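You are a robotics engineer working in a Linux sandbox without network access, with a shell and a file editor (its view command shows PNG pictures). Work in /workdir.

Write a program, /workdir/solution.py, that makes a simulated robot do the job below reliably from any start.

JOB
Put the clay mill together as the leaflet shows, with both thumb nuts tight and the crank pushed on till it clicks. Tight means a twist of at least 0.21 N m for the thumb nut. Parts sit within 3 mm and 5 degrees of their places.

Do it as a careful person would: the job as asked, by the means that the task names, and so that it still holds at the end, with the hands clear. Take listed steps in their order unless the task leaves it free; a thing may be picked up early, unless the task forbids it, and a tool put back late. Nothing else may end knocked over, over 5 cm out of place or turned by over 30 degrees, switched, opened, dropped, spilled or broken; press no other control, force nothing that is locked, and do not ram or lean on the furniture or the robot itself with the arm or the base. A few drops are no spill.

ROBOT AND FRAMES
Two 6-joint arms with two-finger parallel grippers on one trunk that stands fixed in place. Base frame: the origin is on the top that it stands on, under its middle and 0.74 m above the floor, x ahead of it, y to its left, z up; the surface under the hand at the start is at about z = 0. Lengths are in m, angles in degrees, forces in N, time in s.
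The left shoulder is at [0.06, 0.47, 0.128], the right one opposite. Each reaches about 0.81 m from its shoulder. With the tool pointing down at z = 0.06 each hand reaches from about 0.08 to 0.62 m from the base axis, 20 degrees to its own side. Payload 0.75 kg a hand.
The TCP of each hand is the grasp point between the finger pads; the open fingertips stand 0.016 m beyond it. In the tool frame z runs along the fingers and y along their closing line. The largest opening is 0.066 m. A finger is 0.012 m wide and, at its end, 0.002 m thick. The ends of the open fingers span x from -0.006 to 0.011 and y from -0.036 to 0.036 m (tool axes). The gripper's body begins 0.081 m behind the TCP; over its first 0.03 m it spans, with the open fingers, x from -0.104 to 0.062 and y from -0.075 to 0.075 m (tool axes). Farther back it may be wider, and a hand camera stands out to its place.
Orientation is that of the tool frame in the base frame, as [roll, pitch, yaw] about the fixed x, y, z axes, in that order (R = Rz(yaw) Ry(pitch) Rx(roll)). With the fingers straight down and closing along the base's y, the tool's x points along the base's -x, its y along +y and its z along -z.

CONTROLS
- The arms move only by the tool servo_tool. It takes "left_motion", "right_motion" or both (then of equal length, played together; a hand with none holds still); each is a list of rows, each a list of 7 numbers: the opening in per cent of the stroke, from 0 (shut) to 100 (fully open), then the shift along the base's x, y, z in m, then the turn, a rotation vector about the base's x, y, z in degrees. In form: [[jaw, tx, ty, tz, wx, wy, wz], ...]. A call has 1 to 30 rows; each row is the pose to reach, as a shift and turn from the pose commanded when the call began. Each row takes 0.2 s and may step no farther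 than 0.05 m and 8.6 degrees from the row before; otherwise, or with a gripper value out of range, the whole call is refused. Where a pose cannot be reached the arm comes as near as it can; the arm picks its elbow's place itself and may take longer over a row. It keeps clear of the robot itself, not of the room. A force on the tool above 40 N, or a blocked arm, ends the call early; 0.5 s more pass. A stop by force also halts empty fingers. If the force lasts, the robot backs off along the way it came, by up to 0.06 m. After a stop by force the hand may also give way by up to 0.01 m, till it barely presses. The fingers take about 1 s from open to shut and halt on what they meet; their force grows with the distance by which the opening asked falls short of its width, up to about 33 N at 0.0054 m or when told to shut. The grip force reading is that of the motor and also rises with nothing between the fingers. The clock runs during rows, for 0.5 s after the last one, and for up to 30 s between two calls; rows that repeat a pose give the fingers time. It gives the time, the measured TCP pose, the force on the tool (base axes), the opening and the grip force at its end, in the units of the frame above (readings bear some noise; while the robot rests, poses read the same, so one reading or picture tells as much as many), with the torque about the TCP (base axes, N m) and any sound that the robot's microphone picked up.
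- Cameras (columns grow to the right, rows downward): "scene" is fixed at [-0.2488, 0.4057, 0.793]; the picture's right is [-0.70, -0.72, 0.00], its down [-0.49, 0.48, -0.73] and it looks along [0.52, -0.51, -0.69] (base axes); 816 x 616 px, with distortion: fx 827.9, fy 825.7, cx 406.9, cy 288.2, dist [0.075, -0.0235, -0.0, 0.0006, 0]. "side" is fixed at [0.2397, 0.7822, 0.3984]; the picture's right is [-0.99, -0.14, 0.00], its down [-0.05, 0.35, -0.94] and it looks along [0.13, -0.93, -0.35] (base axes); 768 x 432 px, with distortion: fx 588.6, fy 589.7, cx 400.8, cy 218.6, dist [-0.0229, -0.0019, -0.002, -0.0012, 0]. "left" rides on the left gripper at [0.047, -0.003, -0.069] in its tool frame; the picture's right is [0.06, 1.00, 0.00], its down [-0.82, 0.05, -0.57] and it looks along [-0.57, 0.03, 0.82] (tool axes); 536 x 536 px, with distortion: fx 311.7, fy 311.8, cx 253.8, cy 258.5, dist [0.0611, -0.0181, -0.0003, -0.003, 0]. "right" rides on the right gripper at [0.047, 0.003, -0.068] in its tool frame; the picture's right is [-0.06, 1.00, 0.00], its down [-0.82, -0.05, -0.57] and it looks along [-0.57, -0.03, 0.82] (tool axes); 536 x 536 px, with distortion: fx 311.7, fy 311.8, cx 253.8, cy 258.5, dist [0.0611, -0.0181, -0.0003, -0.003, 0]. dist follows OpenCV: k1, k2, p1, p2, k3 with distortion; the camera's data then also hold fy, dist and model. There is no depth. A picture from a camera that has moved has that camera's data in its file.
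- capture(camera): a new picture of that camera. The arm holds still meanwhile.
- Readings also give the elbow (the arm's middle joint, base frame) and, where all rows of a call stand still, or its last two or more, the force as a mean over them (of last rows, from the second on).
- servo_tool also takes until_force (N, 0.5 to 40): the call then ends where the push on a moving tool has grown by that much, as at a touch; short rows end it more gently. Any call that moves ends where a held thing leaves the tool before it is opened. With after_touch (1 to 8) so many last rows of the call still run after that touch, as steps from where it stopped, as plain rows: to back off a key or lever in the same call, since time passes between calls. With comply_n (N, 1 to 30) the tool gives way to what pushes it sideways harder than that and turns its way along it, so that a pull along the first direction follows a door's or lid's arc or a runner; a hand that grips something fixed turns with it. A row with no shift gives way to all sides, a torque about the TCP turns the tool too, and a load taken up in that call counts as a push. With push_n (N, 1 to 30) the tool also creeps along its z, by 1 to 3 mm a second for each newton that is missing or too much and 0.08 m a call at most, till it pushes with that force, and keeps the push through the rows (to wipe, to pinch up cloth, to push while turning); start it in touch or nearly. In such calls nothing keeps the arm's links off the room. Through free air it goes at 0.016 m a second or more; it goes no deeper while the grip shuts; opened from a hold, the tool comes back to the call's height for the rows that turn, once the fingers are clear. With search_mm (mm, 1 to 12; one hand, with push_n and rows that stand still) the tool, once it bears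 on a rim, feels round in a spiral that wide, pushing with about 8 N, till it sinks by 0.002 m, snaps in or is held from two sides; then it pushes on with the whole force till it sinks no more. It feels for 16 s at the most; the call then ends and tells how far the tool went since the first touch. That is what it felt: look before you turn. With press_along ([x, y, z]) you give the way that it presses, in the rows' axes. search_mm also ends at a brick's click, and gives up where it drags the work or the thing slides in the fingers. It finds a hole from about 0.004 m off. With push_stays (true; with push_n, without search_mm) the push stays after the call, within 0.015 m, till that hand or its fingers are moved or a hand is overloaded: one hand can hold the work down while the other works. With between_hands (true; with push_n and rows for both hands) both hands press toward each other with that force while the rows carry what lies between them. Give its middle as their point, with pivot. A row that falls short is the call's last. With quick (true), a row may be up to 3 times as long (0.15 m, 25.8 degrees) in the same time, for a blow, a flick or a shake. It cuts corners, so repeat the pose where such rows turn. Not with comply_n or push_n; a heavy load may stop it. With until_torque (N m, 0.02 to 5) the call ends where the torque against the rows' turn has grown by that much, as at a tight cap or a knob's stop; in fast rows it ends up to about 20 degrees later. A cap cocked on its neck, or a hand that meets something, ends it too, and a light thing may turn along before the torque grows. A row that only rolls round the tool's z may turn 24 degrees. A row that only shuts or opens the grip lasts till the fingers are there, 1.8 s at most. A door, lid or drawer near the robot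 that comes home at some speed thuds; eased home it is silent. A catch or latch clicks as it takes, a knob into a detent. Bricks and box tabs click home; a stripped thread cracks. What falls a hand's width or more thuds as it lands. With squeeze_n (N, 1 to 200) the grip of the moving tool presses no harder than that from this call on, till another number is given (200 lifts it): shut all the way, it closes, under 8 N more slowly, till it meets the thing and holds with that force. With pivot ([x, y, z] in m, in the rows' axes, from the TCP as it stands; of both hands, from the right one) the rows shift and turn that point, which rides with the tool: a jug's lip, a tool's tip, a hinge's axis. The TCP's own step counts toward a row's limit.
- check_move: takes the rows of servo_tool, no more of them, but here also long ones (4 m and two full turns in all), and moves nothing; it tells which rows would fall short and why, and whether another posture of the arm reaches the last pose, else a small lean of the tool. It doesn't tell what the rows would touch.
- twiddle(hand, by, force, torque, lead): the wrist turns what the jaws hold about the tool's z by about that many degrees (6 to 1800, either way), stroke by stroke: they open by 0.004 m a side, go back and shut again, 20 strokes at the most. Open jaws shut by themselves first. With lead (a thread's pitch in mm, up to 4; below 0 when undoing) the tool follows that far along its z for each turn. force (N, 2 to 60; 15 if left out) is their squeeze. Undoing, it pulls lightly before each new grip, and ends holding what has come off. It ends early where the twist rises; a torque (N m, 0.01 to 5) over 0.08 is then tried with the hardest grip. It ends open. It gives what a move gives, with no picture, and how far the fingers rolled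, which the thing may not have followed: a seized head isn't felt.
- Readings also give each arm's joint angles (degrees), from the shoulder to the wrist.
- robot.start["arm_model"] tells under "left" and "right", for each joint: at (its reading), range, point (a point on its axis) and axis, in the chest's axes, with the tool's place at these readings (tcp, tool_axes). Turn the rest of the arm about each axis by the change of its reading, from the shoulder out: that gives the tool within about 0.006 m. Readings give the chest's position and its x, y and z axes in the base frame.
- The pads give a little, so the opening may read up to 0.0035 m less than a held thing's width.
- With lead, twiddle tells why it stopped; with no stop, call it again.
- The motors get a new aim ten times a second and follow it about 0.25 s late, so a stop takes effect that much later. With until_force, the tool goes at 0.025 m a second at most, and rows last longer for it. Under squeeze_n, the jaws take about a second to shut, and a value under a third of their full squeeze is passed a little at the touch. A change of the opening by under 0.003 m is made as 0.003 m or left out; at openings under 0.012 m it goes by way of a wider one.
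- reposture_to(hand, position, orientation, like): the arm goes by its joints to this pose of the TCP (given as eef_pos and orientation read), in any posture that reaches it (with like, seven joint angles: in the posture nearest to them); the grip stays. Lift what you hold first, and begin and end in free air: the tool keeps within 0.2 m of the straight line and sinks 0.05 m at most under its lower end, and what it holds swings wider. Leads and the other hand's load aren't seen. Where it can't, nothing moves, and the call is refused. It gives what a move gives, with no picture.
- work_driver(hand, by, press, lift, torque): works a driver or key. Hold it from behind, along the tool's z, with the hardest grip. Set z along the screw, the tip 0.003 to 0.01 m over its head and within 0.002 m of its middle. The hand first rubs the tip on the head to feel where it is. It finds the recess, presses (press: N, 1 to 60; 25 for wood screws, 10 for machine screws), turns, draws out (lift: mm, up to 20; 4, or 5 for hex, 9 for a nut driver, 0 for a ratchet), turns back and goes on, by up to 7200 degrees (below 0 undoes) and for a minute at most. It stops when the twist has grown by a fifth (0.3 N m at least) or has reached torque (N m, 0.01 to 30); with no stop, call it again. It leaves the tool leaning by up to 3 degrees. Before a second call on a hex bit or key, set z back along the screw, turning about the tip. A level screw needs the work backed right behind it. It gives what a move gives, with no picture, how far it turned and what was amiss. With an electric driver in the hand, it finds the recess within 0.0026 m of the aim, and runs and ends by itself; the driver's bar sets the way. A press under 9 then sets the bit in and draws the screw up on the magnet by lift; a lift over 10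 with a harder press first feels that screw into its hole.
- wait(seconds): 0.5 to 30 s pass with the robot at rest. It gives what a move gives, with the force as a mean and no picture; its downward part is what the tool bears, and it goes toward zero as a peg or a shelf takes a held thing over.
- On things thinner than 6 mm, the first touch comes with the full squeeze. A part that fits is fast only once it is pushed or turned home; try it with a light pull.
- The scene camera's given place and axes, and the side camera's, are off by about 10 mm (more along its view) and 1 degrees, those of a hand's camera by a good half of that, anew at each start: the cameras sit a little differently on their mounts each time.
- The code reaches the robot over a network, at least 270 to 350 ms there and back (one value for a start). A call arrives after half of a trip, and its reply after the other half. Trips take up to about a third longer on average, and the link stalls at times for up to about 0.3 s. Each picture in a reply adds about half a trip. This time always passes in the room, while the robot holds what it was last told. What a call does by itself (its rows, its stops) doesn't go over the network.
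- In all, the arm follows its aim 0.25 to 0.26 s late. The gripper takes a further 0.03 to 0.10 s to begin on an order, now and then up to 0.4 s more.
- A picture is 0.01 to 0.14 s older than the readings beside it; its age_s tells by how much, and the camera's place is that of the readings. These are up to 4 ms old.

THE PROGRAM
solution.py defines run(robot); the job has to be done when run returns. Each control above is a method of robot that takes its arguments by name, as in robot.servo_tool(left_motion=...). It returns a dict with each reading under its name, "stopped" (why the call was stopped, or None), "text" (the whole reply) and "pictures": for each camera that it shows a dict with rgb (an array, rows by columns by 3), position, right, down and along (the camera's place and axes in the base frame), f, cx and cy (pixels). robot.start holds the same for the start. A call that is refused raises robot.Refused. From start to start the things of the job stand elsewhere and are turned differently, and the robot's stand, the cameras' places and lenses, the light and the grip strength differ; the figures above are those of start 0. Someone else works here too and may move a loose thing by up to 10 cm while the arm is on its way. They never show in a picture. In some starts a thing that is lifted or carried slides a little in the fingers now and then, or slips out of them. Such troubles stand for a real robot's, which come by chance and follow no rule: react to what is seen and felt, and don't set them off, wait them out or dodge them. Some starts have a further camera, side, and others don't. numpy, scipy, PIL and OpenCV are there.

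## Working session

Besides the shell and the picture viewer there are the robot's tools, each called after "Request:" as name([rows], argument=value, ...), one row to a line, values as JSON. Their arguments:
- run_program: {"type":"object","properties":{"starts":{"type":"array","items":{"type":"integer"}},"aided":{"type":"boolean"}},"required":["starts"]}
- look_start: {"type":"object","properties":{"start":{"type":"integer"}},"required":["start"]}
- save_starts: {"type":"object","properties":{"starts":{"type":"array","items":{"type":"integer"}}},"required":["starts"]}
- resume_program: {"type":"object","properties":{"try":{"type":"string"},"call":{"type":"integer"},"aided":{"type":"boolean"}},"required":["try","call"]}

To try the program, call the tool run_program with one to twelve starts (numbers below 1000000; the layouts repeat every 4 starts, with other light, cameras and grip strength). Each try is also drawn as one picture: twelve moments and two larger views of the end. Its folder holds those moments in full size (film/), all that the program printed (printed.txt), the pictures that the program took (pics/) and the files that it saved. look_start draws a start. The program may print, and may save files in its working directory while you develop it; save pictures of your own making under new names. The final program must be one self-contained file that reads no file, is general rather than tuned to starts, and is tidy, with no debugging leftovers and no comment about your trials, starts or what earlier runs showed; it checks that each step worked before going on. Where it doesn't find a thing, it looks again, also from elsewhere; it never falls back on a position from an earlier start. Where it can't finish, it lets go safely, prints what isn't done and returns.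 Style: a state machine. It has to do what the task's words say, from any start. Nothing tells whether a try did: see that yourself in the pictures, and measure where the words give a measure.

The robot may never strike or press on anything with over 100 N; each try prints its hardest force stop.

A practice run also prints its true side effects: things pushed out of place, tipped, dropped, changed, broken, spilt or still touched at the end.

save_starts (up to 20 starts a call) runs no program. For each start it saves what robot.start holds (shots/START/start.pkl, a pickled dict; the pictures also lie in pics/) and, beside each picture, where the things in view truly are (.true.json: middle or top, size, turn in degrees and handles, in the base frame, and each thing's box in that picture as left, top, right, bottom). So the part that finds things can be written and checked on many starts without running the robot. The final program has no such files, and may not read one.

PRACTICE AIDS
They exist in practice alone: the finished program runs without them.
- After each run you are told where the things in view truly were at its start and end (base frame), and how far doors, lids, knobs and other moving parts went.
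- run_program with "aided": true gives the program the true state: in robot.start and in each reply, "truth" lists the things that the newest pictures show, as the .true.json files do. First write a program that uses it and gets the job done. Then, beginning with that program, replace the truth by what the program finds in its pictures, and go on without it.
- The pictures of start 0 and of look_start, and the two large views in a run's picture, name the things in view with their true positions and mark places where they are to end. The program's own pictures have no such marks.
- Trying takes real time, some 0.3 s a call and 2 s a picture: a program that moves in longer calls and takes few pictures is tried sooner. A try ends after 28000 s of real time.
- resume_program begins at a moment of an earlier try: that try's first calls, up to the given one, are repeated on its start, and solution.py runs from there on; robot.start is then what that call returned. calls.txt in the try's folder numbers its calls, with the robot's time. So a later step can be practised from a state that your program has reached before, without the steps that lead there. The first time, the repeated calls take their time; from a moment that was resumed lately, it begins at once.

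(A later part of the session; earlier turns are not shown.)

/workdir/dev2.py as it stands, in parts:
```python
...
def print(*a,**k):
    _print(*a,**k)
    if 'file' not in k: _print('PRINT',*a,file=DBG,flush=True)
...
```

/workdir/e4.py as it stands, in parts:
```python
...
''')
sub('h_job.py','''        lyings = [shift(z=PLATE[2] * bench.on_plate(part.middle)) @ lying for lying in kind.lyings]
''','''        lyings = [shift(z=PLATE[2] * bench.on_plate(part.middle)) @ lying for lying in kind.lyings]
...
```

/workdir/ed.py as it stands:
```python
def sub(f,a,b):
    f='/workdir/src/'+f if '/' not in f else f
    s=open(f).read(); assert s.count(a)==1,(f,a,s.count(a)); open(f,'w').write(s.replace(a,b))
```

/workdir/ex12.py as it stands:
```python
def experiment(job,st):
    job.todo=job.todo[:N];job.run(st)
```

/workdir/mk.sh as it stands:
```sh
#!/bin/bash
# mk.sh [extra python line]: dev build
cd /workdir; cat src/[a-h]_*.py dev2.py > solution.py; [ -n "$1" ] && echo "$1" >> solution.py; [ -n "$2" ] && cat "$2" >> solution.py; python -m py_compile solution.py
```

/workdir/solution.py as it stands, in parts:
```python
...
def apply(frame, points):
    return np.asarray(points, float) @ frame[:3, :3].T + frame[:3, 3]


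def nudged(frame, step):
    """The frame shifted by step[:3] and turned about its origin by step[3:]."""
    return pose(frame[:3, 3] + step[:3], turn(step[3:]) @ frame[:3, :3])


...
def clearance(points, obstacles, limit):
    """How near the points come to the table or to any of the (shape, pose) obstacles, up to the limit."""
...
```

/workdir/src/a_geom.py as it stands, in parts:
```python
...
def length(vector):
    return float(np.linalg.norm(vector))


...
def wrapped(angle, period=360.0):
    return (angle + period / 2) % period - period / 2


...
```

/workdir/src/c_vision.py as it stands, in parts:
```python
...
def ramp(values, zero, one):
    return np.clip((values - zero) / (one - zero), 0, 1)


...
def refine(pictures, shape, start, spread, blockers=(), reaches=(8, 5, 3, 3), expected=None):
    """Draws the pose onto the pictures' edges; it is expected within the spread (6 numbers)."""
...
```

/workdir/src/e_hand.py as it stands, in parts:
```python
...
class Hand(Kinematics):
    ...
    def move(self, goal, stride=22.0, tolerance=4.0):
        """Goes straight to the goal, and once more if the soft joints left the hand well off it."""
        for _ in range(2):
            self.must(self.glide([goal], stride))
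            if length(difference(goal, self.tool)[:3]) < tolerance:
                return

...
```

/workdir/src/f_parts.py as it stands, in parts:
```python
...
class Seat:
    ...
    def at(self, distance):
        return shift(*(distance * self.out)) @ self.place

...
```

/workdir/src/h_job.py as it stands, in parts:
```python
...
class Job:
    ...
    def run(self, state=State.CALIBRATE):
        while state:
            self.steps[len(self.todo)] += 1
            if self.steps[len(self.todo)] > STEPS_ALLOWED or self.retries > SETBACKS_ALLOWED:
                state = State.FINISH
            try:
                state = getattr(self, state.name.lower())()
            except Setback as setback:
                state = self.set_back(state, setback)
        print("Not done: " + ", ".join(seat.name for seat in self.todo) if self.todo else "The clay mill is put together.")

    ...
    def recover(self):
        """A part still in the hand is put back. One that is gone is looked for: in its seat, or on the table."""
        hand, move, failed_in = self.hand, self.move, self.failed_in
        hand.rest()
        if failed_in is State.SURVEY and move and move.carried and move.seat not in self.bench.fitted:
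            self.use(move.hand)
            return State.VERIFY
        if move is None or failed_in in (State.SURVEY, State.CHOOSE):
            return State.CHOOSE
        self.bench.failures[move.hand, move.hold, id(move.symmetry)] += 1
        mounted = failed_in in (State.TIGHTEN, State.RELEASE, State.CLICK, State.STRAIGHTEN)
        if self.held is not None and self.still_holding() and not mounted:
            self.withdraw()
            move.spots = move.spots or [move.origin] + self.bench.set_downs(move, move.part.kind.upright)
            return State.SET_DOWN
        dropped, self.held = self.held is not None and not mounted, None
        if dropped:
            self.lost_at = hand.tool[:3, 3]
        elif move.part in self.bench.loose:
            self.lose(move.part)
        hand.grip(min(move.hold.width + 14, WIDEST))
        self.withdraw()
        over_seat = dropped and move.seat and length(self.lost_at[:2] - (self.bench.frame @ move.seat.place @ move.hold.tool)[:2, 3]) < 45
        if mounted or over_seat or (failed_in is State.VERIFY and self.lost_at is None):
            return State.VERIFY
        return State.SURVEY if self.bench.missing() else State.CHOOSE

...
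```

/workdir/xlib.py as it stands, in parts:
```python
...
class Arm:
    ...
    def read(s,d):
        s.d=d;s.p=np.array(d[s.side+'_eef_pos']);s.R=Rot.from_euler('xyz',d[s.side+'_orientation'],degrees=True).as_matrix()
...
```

```bash
cd /workdir && grep -v '!!check' runs/024_start34/debug.txt | cut -c1-190 | sed -n '/thumb nut (left)/,$p' | head -50; ./mk.sh "RESUME=('022_start35',186);N=1" ex12.py
```

```text
CHOOSE n=1083 t=2631 thumb nut (left) right
  chose 1.2s left [140.  45.   7.] ease 7.35 lean 45.0 yaw 83 w 28 spot [(array([134., 124.]), array([-1.,  0.,  0.]))]
APPROACH n=1087 t=2640 thumb nut (left) left
  again 1161_left GRASP [137.86  39.04   7.  ] -67.24 score 0.87
GRASP n=1090 t=2647 thumb nut (left) left
  there 1164_left [138.12  38.64   7.  ] -67.06 support 0.7
  hold 1173_left 0.72 0.85 open 26.2 [-0.46  0.25 -3.45 -0.    0.86 -0.62]
SET_DOWN n=1101 t=2673 thumb nut (left) left
  hold 1177_left 0.67 0.85 open 26.2 [-0.45  0.24 -3.55 -0.15  1.3  -0.77]
  feed to -1.0 -> 2.1 n 1112 [ 0.33 -0.41  2.1  -0.49 -0.83 -0.37] F [0.1 2.4 5.4]
CHOOSE n=1115 t=2712 thumb nut (left) left
  chose 1.2s left [140. 120.  14.] ease 14.67 lean 0.0 yaw -120 w 14 spot [(array([138.,  64.]), array([0. , 0.7, 0.7]))]
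APPROACH n=1116 t=2712 thumb nut (left) left
  again 1191_left GRASP [142.92 122.18  14.  ] 169.04 score 0.85
GRASP n=1119 t=2720 thumb nut (left) left
  there 1194_left [142.16 121.42  14.  ] 168.83 support 0.9
  hold 1201_left 0.83 0.79 open 13.6 [-0.32  0.49 -3.31  0.03 -0.23 -0.45]
SET_DOWN n=1129 t=2742 thumb nut (left) left
  hold 1210_left 0.79 0.79 open 13.6 [-0.07  0.41 -3.58  0.18 -0.21 -0.27]
  feed to -1.0 -> 4.01 n 1145 [-0.04 -2.88  4.01 -0.66 -0.09  0.25] F [0.8 1.3 6.1]
CHOOSE n=1148 t=2791 thumb nut (left) left
  chose 0.5s left [138.  63.   7.] ease 35.79 lean 0.0 yaw -75 w 28 spot []
APPROACH n=1149 t=2791 thumb nut (left) left
  again 1232_left GRASP [136.95  67.56   7.  ] 24.17 score 0.83
GRASP n=1159 t=2813 thumb nut (left) left
  there 1234_left [136.7   67.36   7.  ] 23.64 support 0.77
  hold 1242_left 0.72 0.83 open 26.9 [-0.29  0.26 -1.68 -0.2  -0.58 -0.2 ]
CARRY n=1169 t=2838 thumb nut (left) left
  hold 1251_left 0.73 0.76 open 26.2 [-0.81  0.52  1.02  0.78  2.44 98.56]
  sight 0.95 0.13 frame [ 0.2  -1.05  1.7  -0.22  0.28 -0.07] off [ 0.79  1.02 19.76 -2.28  0.52  0.15]
INSERT n=1180 t=2863 thumb nut (left) left
  hold 1254_left 0.73 0.77 open 26.2 [-0.56  0.67  0.78  0.87  3.46 98.55]
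  sight 0.96 0.13 frame [ 0.24 -1.05  1.39 -0.25  0.26 -0.03] off [ 1.17 -0.73 19.4  -0.71  0.42 -0.13]
  lined [0. 0. 0.] [ 1.49 -0.4  13.6   0.18 -0.15 -0.06] [ 0.  -0.4  0.7]
  feed to 6.1 -> 7.93 n 1190 [ 0.99 -0.66  7.93 -0.77 -0.56 -0.24] F [ 0.9 -0.2  3.5]
  roll 321 True j6 159.51 [-0.66 -0.19  5.68] [ 0.3 -2.1 10. ] 0.05 26.9
TIGHTEN n=1197 t=2914 thumb nut (left) left
  roll -321 True j6 -159.26 False [ 3.6 -6.2  0.6] 0.02 39.8
  sight 0.96 0.13 frame [ 0.05 -0.8   1.49 -0.23  0.28 -0.07]
  seat 1277_left [ 0.05 -0.07  6.32  0.21 -0.05 -0.07] 0.78 1.0
  roll 320 True j6 158.91 [-0.45  0.12  6.2 ] [-0.8 -1.6  5.2] 0.0 26.9
TIGHTEN n=1212 t=2960 thumb nut (left) left
  roll -320 True j6 -159.05 False [ 2.3 -4.4  0.2] -0.02 39.8
  sight 0.96 0.13 frame [ 0.26 -1.03  1.31 -0.22  0.27 -0.07]
  seat 1293_left [-0.   -0.05  5.19  0.21  0.17 -0.04] 0.74 1.0
  roll 320 True j6 159.17 [0.15 0.63 4.7 ] [-0.3 -1.5  5.4] 0.01 26.2
TIGHTEN n=1227 t=3006 thumb nut (left) left
  roll -320 True j6 -159.37 False [ 5.1 -6.8  0.9] -0.02 40.1
  sight 0.96 0.13 frame [ 0.03 -0.94  1.27 -0.21  0.29 -0.05]
  seat 1308_left [ 0.04  0.08  4.05  0.16  0.13 -0.01] 0.78 1.0
```

Request:
resume_program(try="022_start35", call=186, aided=true)

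```text
start 35: the program ran to its end; ended at 641 s after 82 calls; force stops 0; side effects: none; picture: runs/025_start35/film.png
truly, at the start (base frame, m): brass bearing middle [0.123, 0.081, 0.011], turned -116.0 degrees; middle bearing middle [0.22, 0.206, 0.019], turned -116.0 degrees; top bearing middle [0.154, 0.226, 0.016], turned -86.0 degrees; bridge bar middle [0.364, 0.189, 0.006], turned -66.0 degrees; brass bearing middle [0.288, 0.176, 0.011], turned -85.0 degrees; middle bearing middle [0.304, 0.248, 0.019], turned -115.0 degrees; top bearing middle [0.243, 0.344, 0.016], turned -102.0 degrees; bridge bar middle [0.404, 0.267, 0.006], turned -99.0 degrees; drive roller middle [0.246, -0.313, 0.026], turned 1.0 degrees; top roller middle [0.327, -0.302, 0.026], turned -179.0 degrees; feed guide middle [0.401, -0.322, 0.009], turned -89.0 degrees; thumb nut middle [0.458, 0.193, 0.007], turned -81.0 degrees; thumb nut middle [0.474, 0.25, 0.007], turned -59.0 degrees; crank middle [0.454, -0.153, 0.01], turned 20.0 degrees; roller rest middle [0.286, -0.302, 0.014], turned -89.0 degrees; header sign middle [0.225, -0.695, 0.044], turned 0.0 degrees
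truly, at the end (base frame, m): brass bearing middle [0.28, -0.092, 0.061], turned 90.0 degrees; middle bearing middle [0.22, 0.206, 0.019], turned -116.0 degrees; top bearing middle [0.154, 0.226, 0.016], turned -86.0 degrees; bridge bar middle [0.364, 0.189, 0.006], turned -66.0 degrees; brass bearing middle [0.28, 0.072, 0.061], turned -90.0 degrees; middle bearing middle [0.304, 0.248, 0.019], turned -115.0 degrees; top bearing middle [0.243, 0.344, 0.016], turned -102.0 degrees; bridge bar middle [0.404, 0.267, 0.006], turned -99.0 degrees; drive roller middle [0.28, -0.021, 0.072], turned 0.0 degrees; top roller middle [0.314, -0.304, 0.026], turned 1.0 degrees; feed guide middle [0.401, -0.322, 0.009], turned -89.0 degrees; thumb nut middle [0.458, 0.193, 0.007], turned -81.0 degrees; thumb nut middle [0.474, 0.25, 0.007], turned -59.0 degrees; crank middle [0.454, -0.153, 0.01], turned 20.0 degrees; pegged heart middle [0.284, 0.501, 0.016], turned -92.0 degrees; pegged bear middle [0.23, 0.501, 0.016], turned -84.0 degrees
The clay mill is put together.
calls 268 time 640.8 cpu 15
```

```bash
cd /workdir && cat src/a_geom.py src/d_arm.py
```

```text
import copy
from collections import Counter
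from enum import Enum

import cv2
import numpy as np
from scipy.optimize import least_squares
from scipy.spatial import ConvexHull
from scipy.spatial.transform import Rotation

cv2.setNumThreads(1)


# ---------------------------------------------------------------------------
# Poses: 4 x 4 matrices, lengths in mm, angles in degrees
# ---------------------------------------------------------------------------

def turn(vector):
    return Rotation.from_rotvec(np.array(vector, float), degrees=True).as_matrix()


def turn_of(matrix):
    return Rotation.from_matrix(matrix[:3, :3]).as_rotvec(degrees=True)


def pose(place=(0, 0, 0), rotation=None):
    out = np.eye(4)
    out[:3, 3] = place
    if rotation is not None:
        out[:3, :3] = rotation
    return out


def shift(x=0.0, y=0.0, z=0.0):
    return pose((x, y, z))


def spin(x=0.0, y=0.0, z=0.0):
    return pose(rotation=turn((x, y, z)))


def inverse(frame):
    return pose(-frame[:3, :3].T @ frame[:3, 3], frame[:3, :3].T)


def apply(frame, points):
    return np.asarray(points, float) @ frame[:3, :3].T + frame[:3, 3]


def nudged(frame, step):
    """The frame shifted by step[:3] and turned about its origin by step[3:]."""
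    return pose(frame[:3, 3] + step[:3], turn(step[3:]) @ frame[:3, :3])


def difference(frame, reference):
    """The step that nudges the reference onto the frame."""
    return np.r_[frame[:3, 3] - reference[:3, 3], turn_of(frame[:3, :3] @ reference[:3, :3].T)]


def between(start, end, stride, swing):
    """Even steps from start (left out) to end, none longer than stride or swing."""
    step = difference(end, start)
    count = max(1, int(np.ceil(max(length(step[:3]) / stride, length(step[3:]) / swing))))
    return [nudged(start, step * (k + 1) / count) for k in range(count)]


def length(vector):
    return float(np.linalg.norm(vector))


def unit(vectors):
    vectors = np.asarray(vectors, float)
    return vectors / (np.linalg.norm(vectors, axis=-1, keepdims=True) + 1e-12)


def yaw_of(frame):
    return np.degrees(np.arctan2(frame[1, 0], frame[0, 0]))


def wrapped(angle, period=360.0):
    return (angle + period / 2) % period - period / 2


HERE, UP = np.eye(4), np.array([0, 0, 1.0])
ALONG_Y = spin(x=-90)
DOWN = spin(y=180)


# ---------------------------------------------------------------------------
# Shapes: sampled edges to match in pictures, convex hulls to hide and to avoid
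# ---------------------------------------------------------------------------

PAINTS = ["teal", "steel", "brass", "white", "orange", "black", "red", "finger"]
CORNER, FLANK, HOLE = range(3)


class Hull:
    """A convex body given by its corners."""

    def __init__(self, corners, paint, inset):
        self.corners, self.paint, self.inset = np.array(corners, float), paint, inset
        planes = np.unique(ConvexHull(self.corners).equations.round(5), axis=0)
        self.normals, self.offsets = planes[:, :3], -planes[:, 3]
        self.centre = self.corners.mean(0)
        self.reach = np.linalg.norm(self.corners - self.centre, axis=1).max()


class Shape:
    """A rigid thing as short pieces of edge and as a union of convex hulls."""

    def __init__(self):
        self.rows, self.hulls = [], []

    def edge(self, start, end, face_a, face_b, paint, radius=0.0, kind=CORNER):
        """A straight edge between two faces, rounded by the radius."""
        start, end = np.array(start, float), np.array(end, float)
        span = length(end - start)
        count = max(1, int(round(span)))
        face_a, face_b = unit(face_a), unit(face_b)
        core = -radius * (face_a + face_b) / (1 + face_a @ face_b)
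        rest = [*unit(end - start), *face_a, *face_b, radius, span / count, PAINTS.index(paint), kind]
        self.rows += [[*(start + (end - start) * (k + 0.5) / count + core), *rest] for k in range(count)]

    def arc(self, frame, radius, paint, cap, span=(0, 360), hollow=False, rounding=0.0):
        """A rim round the frame's z axis; its flat face looks along cap * z."""
        count = max(6, int(np.radians(span[1] - span[0]) * radius * 1.3))
        angles = np.radians(np.linspace(span[0], span[1], count + 1))
        points = apply(frame, radius * np.c_[np.cos(angles), np.sin(angles), 0 * angles])
            wall = ((a + b) / 2 - frame[:3, 3]) * (-1 if hollow else 1)
            self.edge(a, b, cap * frame[:3, 2], wall, paint, rounding, HOLE if hollow else CORNER)

    def hull(self, corners, paint, rounding=0.0):
        self.hulls.append(Hull(corners, paint, 0.3 + 0.45 * rounding))

    def block(self, low, high, paint, rounding=0.0):
        """A box without edges to match."""
        xs, ys, zs = zip(low, high)
        self.hull([(x, y, z) for x in xs for y in ys for z in zs], paint, rounding)

    def box(self, low, high, paint, rounding=0.0, foot=True):
        self.block(low, high, paint, rounding)
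        (x0, y0, z0), (x1, y1, z1) = np.minimum(low, high), np.maximum(low, high)
        outline = [(x0, y0), (x1, y0), (x1, y1), (x0, y1)]
        walls, up = [(0, -1, 0), (1, 0, 0), (0, 1, 0), (-1, 0, 0)], np.array([0, 0, 1.0])
        for k in range(4):
            a, b = outline[k], outline[(k + 1) % 4]
            a0, b0, a1, b1 = np.array([(*a, z0), (*b, z0), (*a, z1), (*b, z1)], float)
            trim = unit(b1 - a1) * rounding
            self.edge(a1 + trim, b1 - trim, up, walls[k], paint, rounding)
            self.edge(a0 + up * rounding, a1 - up * rounding, walls[k - 1], walls[k], paint, rounding)
            if foot:
                self.edge(a0 + trim, b0 - trim, -up, walls[k], paint, rounding)

    def rod(self, frame, radius, low, high, paint, rims=(True, True), rounding=0.0):
        """A cylinder round the frame's z axis."""
        ring = [(radius * np.cos(a), radius * np.sin(a)) for a in np.arange(16) * np.pi / 8]
        self.hull(apply(frame, [(*point, z) for point in ring for z in (low, high)]), paint, rounding)
        span = high - low - 2 * rounding
        count = max(1, int(span))
        for z in low + rounding + span * (np.arange(count) + 0.5) / count:
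            for side in (1, -1):
                self.rows.append([*apply(frame, (0, 0, z)), *(side * frame[:3, 2]), *[0] * 6,
                                  radius, 1.0, PAINTS.index(paint), FLANK])
        for drawn, z, cap in zip(rims, (low, high), (-1, 1)):
            if drawn:
                self.arc(frame @ shift(z=z), radius, paint, cap, rounding=rounding)

    def finish(self):
        rows = np.array(self.rows, float).reshape(-1, 16)
        self.core, self.along = rows[:, 0:3], rows[:, 3:6]
        self.face_a, self.face_b = rows[:, 6:9], rows[:, 9:12]
        self.radius, self.span = rows[:, 12], rows[:, 13]
        self.paint, self.kind = rows[:, 14].astype(int), rows[:, 15].astype(int)
        self.rank = (np.arange(len(rows)) * 0.41421356) % 1
        self.corners = np.vstack([hull.corners for hull in self.hulls])
        self.middle = (self.corners.min(0) + self.corners.max(0)) / 2
        self.reach = np.linalg.norm(self.corners - self.middle, axis=1).max()
        return self

    def outline(self, eye):
        """The edge pieces that face the eye: index, point, outward way, and whether it is a contour."""
        sight = unit(eye - self.core)
        front_a = np.sum(self.face_a * sight, 1) > 0
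        front_b = np.sum(self.face_b * sight, 1) > 0
        middle = unit(self.face_a + self.face_b)
        across = unit(np.cross(self.along, sight))
        across[np.sum(across * middle, 1) < 0] *= -1
        contour = (front_a != front_b) | (self.kind == FLANK)
        points = self.core + self.radius[:, None] * np.where(contour[:, None], across, middle)
        index = np.flatnonzero(contour | (front_a & front_b))
        return index, points[index], across[index], contour[index]

    def hides(self, eye, points, grown=0.0):
        """Which points lie behind this shape as seen from the eye."""
        hidden = np.zeros(len(points), bool)
        rays = points - eye
        squares = np.sum(rays * rays, 1)

        def passing(centre, reach):
            nearest = np.clip(rays @ (centre - eye) / squares, 0, 1)
            return np.linalg.norm(eye + rays * nearest[:, None] - centre, axis=1) < reach + grown

        if not passing(self.middle, self.reach).any():
            return hidden
        for hull in self.hulls:
            near = np.flatnonzero(~hidden & passing(hull.centre, hull.reach))
            if len(near):
                rate = rays[near] @ hull.normals.T
                rate[np.abs(rate) < 1e-9] = 1e-9
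                share = (hull.offsets - hull.inset + grown - hull.normals @ eye) / rate
                hidden[near] = np.where(rate < 0, share, 0).max(1).clip(0) < np.where(rate > 0, share, 1).min(1).clip(None, 1)
        return hidden

    def gap(self, points, limit):
        """How near the points come to this shape (no more than the limit)."""
        points = points[np.linalg.norm(points - self.middle, axis=1) < self.reach + limit]
        for hull in self.hulls if len(points) else ():
            near = points[np.linalg.norm(points - hull.centre, axis=1) < hull.reach + limit]
            if len(near):
                limit = min(limit, (near @ hull.normals.T - hull.offsets).max(1).min())
        return limit


# ---------------------------------------------------------------------------
# The arms: kinematics, and what their readings and cameras are off by
# ---------------------------------------------------------------------------

UPPER_ARM, FOREARM, WRIST = np.array([59.4, 0.0, 300.0]), 300.0, 199.7
ELBOW_BENDS = (30, 23, 16)
JOINT_LOW, JOINT_HIGH = np.array([-170, -100, 14, -170, 10, -171]), np.array([170, 68, 170, 170, 123, 171])


def forward(shoulder, joints):
    return (shift(*shoulder) @ spin(z=joints[0]) @ spin(y=joints[1]) @ shift(*UPPER_ARM) @ spin(y=joints[2])
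            @ shift(z=FOREARM) @ spin(z=joints[3]) @ spin(y=joints[4]) @ spin(z=joints[5]) @ shift(z=WRIST))


def joints_for(shoulder, tool):
    """Elbow up; beyond its reach the arm comes out straight, which the joint limits rule out."""
    wrist = tool[:3, 3] - WRIST * tool[:3, 2] - shoulder
    upper, span = length(UPPER_ARM), length(wrist)
    lean = np.degrees(np.arctan2(length(wrist[:2]), wrist[2]))
    at_shoulder, at_wrist = (np.degrees(np.arccos(np.clip((a * a + span * span - b * b) / (2 * a * span), -1, 1)))
                             for a, b in ((upper, FOREARM), (FOREARM, upper)))
    waist = np.degrees(np.arctan2(wrist[1], wrist[0]))
    lift = lean - at_shoulder - np.degrees(np.arctan2(UPPER_ARM[0], UPPER_ARM[2]))
    rest = inverse(spin(z=waist) @ spin(y=lean + at_wrist)) @ tool
    roll, pitch = np.degrees(np.arctan2(rest[1, 2], rest[0, 2])), np.degrees(np.arccos(np.clip(rest[2, 2], -1, 1)))
    twist = yaw_of(inverse(spin(z=roll) @ spin(y=pitch)) @ rest)
    return np.array([waist, lift, lean + at_wrist - lift, roll, pitch, twist])


def reading_of(reply, side):
    angles = Rotation.from_euler("xyz", reply[side + "_orientation"], degrees=True)
    return pose(np.array(reply[side + "_eef_pos"]) * 1000, angles.as_matrix())


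class Kinematics:
    """Turns an arm's readings into true poses and back."""

    ERROR_SPREAD = np.array([2.5] * 6 + [3.0, 3.0, 1.5])

    def __init__(self, start, side):
        chest = pose(np.array(start["chest position"]) * 1000, np.array(start["chest axes"]).T)
        self.shoulder = apply(chest, np.array(start["arm_model"][side]["point"][1]) * 1000)
        self.mount = inverse(reading_of(start, side)) @ camera_of(start["pictures"][side])
        self.errors, self.least_bend = np.zeros(9), ELBOW_BENDS[0]

    def true(self, reading, errors=None):
        errors = self.errors if errors is None else errors
        return forward(self.shoulder + errors[6:], joints_for(self.shoulder, reading) + errors[:6])

    def joints(self, tool):
        return joints_for(self.shoulder + self.errors[6:], tool) - self.errors[:6]

    def reading(self, tool):
        return forward(self.shoulder, self.joints(tool))

    def reaches(self, tool, spare=0.0):
        joints = self.joints(tool)
        return bool(np.all(joints > JOINT_LOW) and np.all(joints < JOINT_HIGH) and joints[2] > self.least_bend + spare)


def fit_mount(kinematics, wood, shots):
    """Finds the camera's true place on the hand from how it sees the two fingers; shots are (picture, opening)."""
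    told, mount = kinematics.mount, kinematics.mount
    prior = np.diag(1 / np.array([5, 5, 5, 0.4, 0.4, 0.4]) ** 2)
    pictures = [Picture(shot, wood, mount, ()) for shot, _ in shots]
    for reach in (40, 30, 20, 12, 6, 3, 3):
        rows, offsets, weights = [], [], []
        for picture, (_, opening) in zip(pictures, shots):
            picture.camera = mount
            for shape, place in fingers_at(HERE, opening):
                edges = Edges(picture, shape, place, ())
                edges.outer[:] = True
                offset, worth = edges.match(picture, reach)
                rows.append(-edges.jacobian(picture, place, mount[:3, 3]))
                offsets.append(offset)
                weights.append(worth * (worth > 0.4))
        jacobian, offset, worth = np.vstack(rows), np.concatenate(offsets), np.concatenate(weights)
        step = np.zeros(6)
        for tolerance in (reach, 0.4 * reach, 0.2 * reach):
            weight = 0.3 * worth / (1 + ((offset - jacobian @ step) / tolerance) ** 2) ** 2
            step = np.linalg.solve(jacobian.T @ (jacobian * weight[:, None]) + prior,
                                   jacobian.T @ (weight * offset) + prior @ difference(told, mount))
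        mount = nudged(mount, step)
    return mount


def calibrate(arms, sightings, frame):
    """Fits both arms' errors and the frame's place to sightings: (side, reading, frame as the camera saw it)."""
    sides = list(arms)
    middle = shift(z=70)
    mounts = [arms[side].mount for side in sides]

    def unpack(values):
        return (values[:18].reshape(2, 9), [nudged(mount, step) for mount, step in zip(mounts, values[18:30].reshape(2, 6))],
                nudged(frame, np.r_[values[30:32], 0, 0, 0, values[32]]))

    def misses(values):
        errors, moved, place = unpack(values)
        return np.array([difference(arms[side].true(reading, errors[sides.index(side)]) @ moved[sides.index(side)]
                                    @ seen @ middle, place @ middle) for side, reading, seen in sightings])

    def residuals(values):
        spread = np.r_[Kinematics.ERROR_SPREAD, Kinematics.ERROR_SPREAD, ([0.5] * 3 + [0.25] * 3) * 2, 99, 99, 99]
        scaled = misses(values) / [0.7, 0.7, 0.7, 0.2, 0.2, 0.2]
        return np.r_[(scaled / (1 + (scaled / 3) ** 2) ** 0.25).ravel(), values / spread]

    values = least_squares(residuals, np.r_[arms[sides[0]].errors, arms[sides[1]].errors, np.zeros(15)], max_nfev=12).x
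    return unpack(values)
```

```bash
cd /workdir && cat src/[a-h]_*.py > /tmp/final.py && cat > unused.py <<'E'
import ast,re,sys,collections
src=open('/tmp/final.py').read();T=ast.parse(src)
loads=collections.Counter();stores=collections.defaultdict(list)
for n in ast.walk(T):
    if isinstance(n,ast.Name): (loads.update([n.id]) if isinstance(n.ctx,ast.Load) else stores[n.id].append(n.lineno))
    elif isinstance(n,ast.Attribute): (loads.update([n.attr]) if isinstance(n.ctx,ast.Load) else stores[n.attr].append(n.lineno))
    elif isinstance(n,(ast.FunctionDef,ast.ClassDef)): stores[n.name].append(n.lineno)
    elif isinstance(n,ast.alias): stores[n.asname or n.name].append(0)
print([ (k,v) for k,v in stores.items() if not loads[k] and k not in('_','__init__')])
for f in ast.walk(T):
    if isinstance(f,ast.FunctionDef):
        used={n.id for n in ast.walk(f) if isinstance(n,ast.Name) and isinstance(n.ctx,ast.Load)}
        st={n.id for n in ast.walk(f) if isinstance(n,ast.Name) and isinstance(n.ctx,ast.Store)}|{a.arg for a in f.args.args}
        u=st-used-{'_','self'}
        if u: print(f.name,f.lineno,u)
print('long',[(i+1,len(l)) for i,l in enumerate(src.split('\n')) if len(l)>135])
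E
python unused.py
```

```text
[('wrapped', [80]), ('survey', [1668]), ('choose', [1711]), ('approach', [1727]), ('grasp', [1770]), ('set_down', [1795]), ('carry', [1847]), ('release', [1952]), ('tighten', [1996]), ('click', [2037]), ('straighten', [2062]), ('verify', [2100]), ('recover', [2143])]
long [(648, 136), (1206, 139), (2165, 138)]
```

```bash
cd /workdir && python - <<'E'
from ed import sub
sub('a_geom.py','''def wrapped(angle, period=360.0):
    return (angle + period / 2) % period - period / 2


''','')
sub('a_geom.py','''import copy
from collections''','''"""Puts the clay mill together in the leaflet's order.

The hand cameras find the frame and the parts by fitting their shapes to the pictures. A state machine (Job, at the end)
takes each part, brings it to its seat, eases it in by feel and looks whether it sits there before it goes on.
"""

import copy
from collections''')
sub('h_job.py','''            except Setback as setback:''','''            except (Setback, ValueError, cv2.error) as setback:''')
sub('h_job.py','''        over_seat = dropped and move.seat and length(self.lost_at[:2] - (self.bench.frame @ move.seat.place @ move.hold.tool)[:2, 3]) < 45
''','''        fitting = move.seat and self.bench.frame @ move.seat.place @ move.hold.tool
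        over_seat = dropped and move.seat and length(self.lost_at[:2] - fitting[:2, 3]) < 45
''')
E
echo 'def wrapped(a,p=360.): return (a+p/2)%p-p/2' >> lib.py
cat src/[a-h]_*.py > /tmp/final.py; python unused.py; awk 'length>133 {print FILENAME": "FNR": "$0}' src/*.py
```

```text
[('survey', [1670]), ('choose', [1713]), ('approach', [1729]), ('grasp', [1772]), ('set_down', [1797]), ('carry', [1849]), ('release', [1954]), ('tighten', [1998]), ('click', [2039]), ('straighten', [2064]), ('verify', [2102]), ('recover', [2145])]
long [(650, 136), (1208, 139)]
src/c_vision.py: 250:         other = max((refine([picture], shape, nudged(best.place, step), spread, blockers, reaches, start) for step in steps), key=merit)
src/f_parts.py: 184:     """The part drawn onto the picture's edges from this pose, scored by its outline and paint; from afar, also by what is round it."""
src/f_parts.py: 192:     score = np.sqrt(fit.support / kind.clarity) * max(cover, close * (fit.support - 0.35), 0) * ramp(fit.shown, 0.1, 0.4 if close else 0.7)
src/h_job.py: 405:         return next((distance for distance in range(30) if clearance(apply(self.move.seat.at(distance), palm), assembly, 5) > 2.5), 30)
```

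```bash
cd /workdir && python - <<'E'
from ed import sub
sub('c_vision.py','''        other = max((refine([picture], shape, nudged(best.place, step), spread, blockers, reaches, start) for step in steps), key=merit)
''','''        others = [refine([picture], shape, nudged(best.place, step), spread, blockers, reaches, start) for step in steps]
        other = max(others, key=merit)
''')
sub('f_parts.py','''    """The part drawn onto the picture's edges from this pose, scored by its outline and paint; from afar, also by what is round it."""''','''    """The part fitted from this pose, scored by its outline and paint; from afar, also by what is round it."""''')
sub('f_parts.py','''    score = np.sqrt(fit.support / kind.clarity) * max(cover, close * (fit.support - 0.35), 0) * ramp(fit.shown, 0.1, 0.4 if close else 0.7)
''','''    score = np.sqrt(fit.support / kind.clarity) * max(cover, close * (fit.support - 0.35), 0)
    score *= ramp(fit.shown, 0.1, 0.4 if close else 0.7)
''')
sub('h_job.py','''        return next((distance for distance in range(30) if clearance(apply(self.move.seat.at(distance), palm), assembly, 5) > 2.5), 30)
''','''        return next((gap for gap in range(30) if clearance(apply(self.move.seat.at(gap), palm), assembly, 5) > 2.5), 30)
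''')
E
export OPENBLAS_NUM_THREADS=1; python dry.py 0 2 | cut -c1-200; ./mk.sh; rm -rf bak/src_026; cp -r src bak/src_026; tail -3 solution.py
```

```text
The clay mill is put together.
0 22 33s r r*[120, -120] r r l[140, -40] r r*[120, -160] r r l[140, -40] r l[140, -40] r r l*[140, -40] r l[140, -20] r l*[140, 20] r r r
The clay mill is put together.
2 19 26s l[140, 40] r l r l[140, -40] r l r l[140, -40] r l l[140, 40] r l l[140, -20] r l r r
        else: Job(R).run()
    except Exception: print(traceback.format_exc())
    print('calls',R.n,'time',R.t,'cpu',round(time.process_time()))
```

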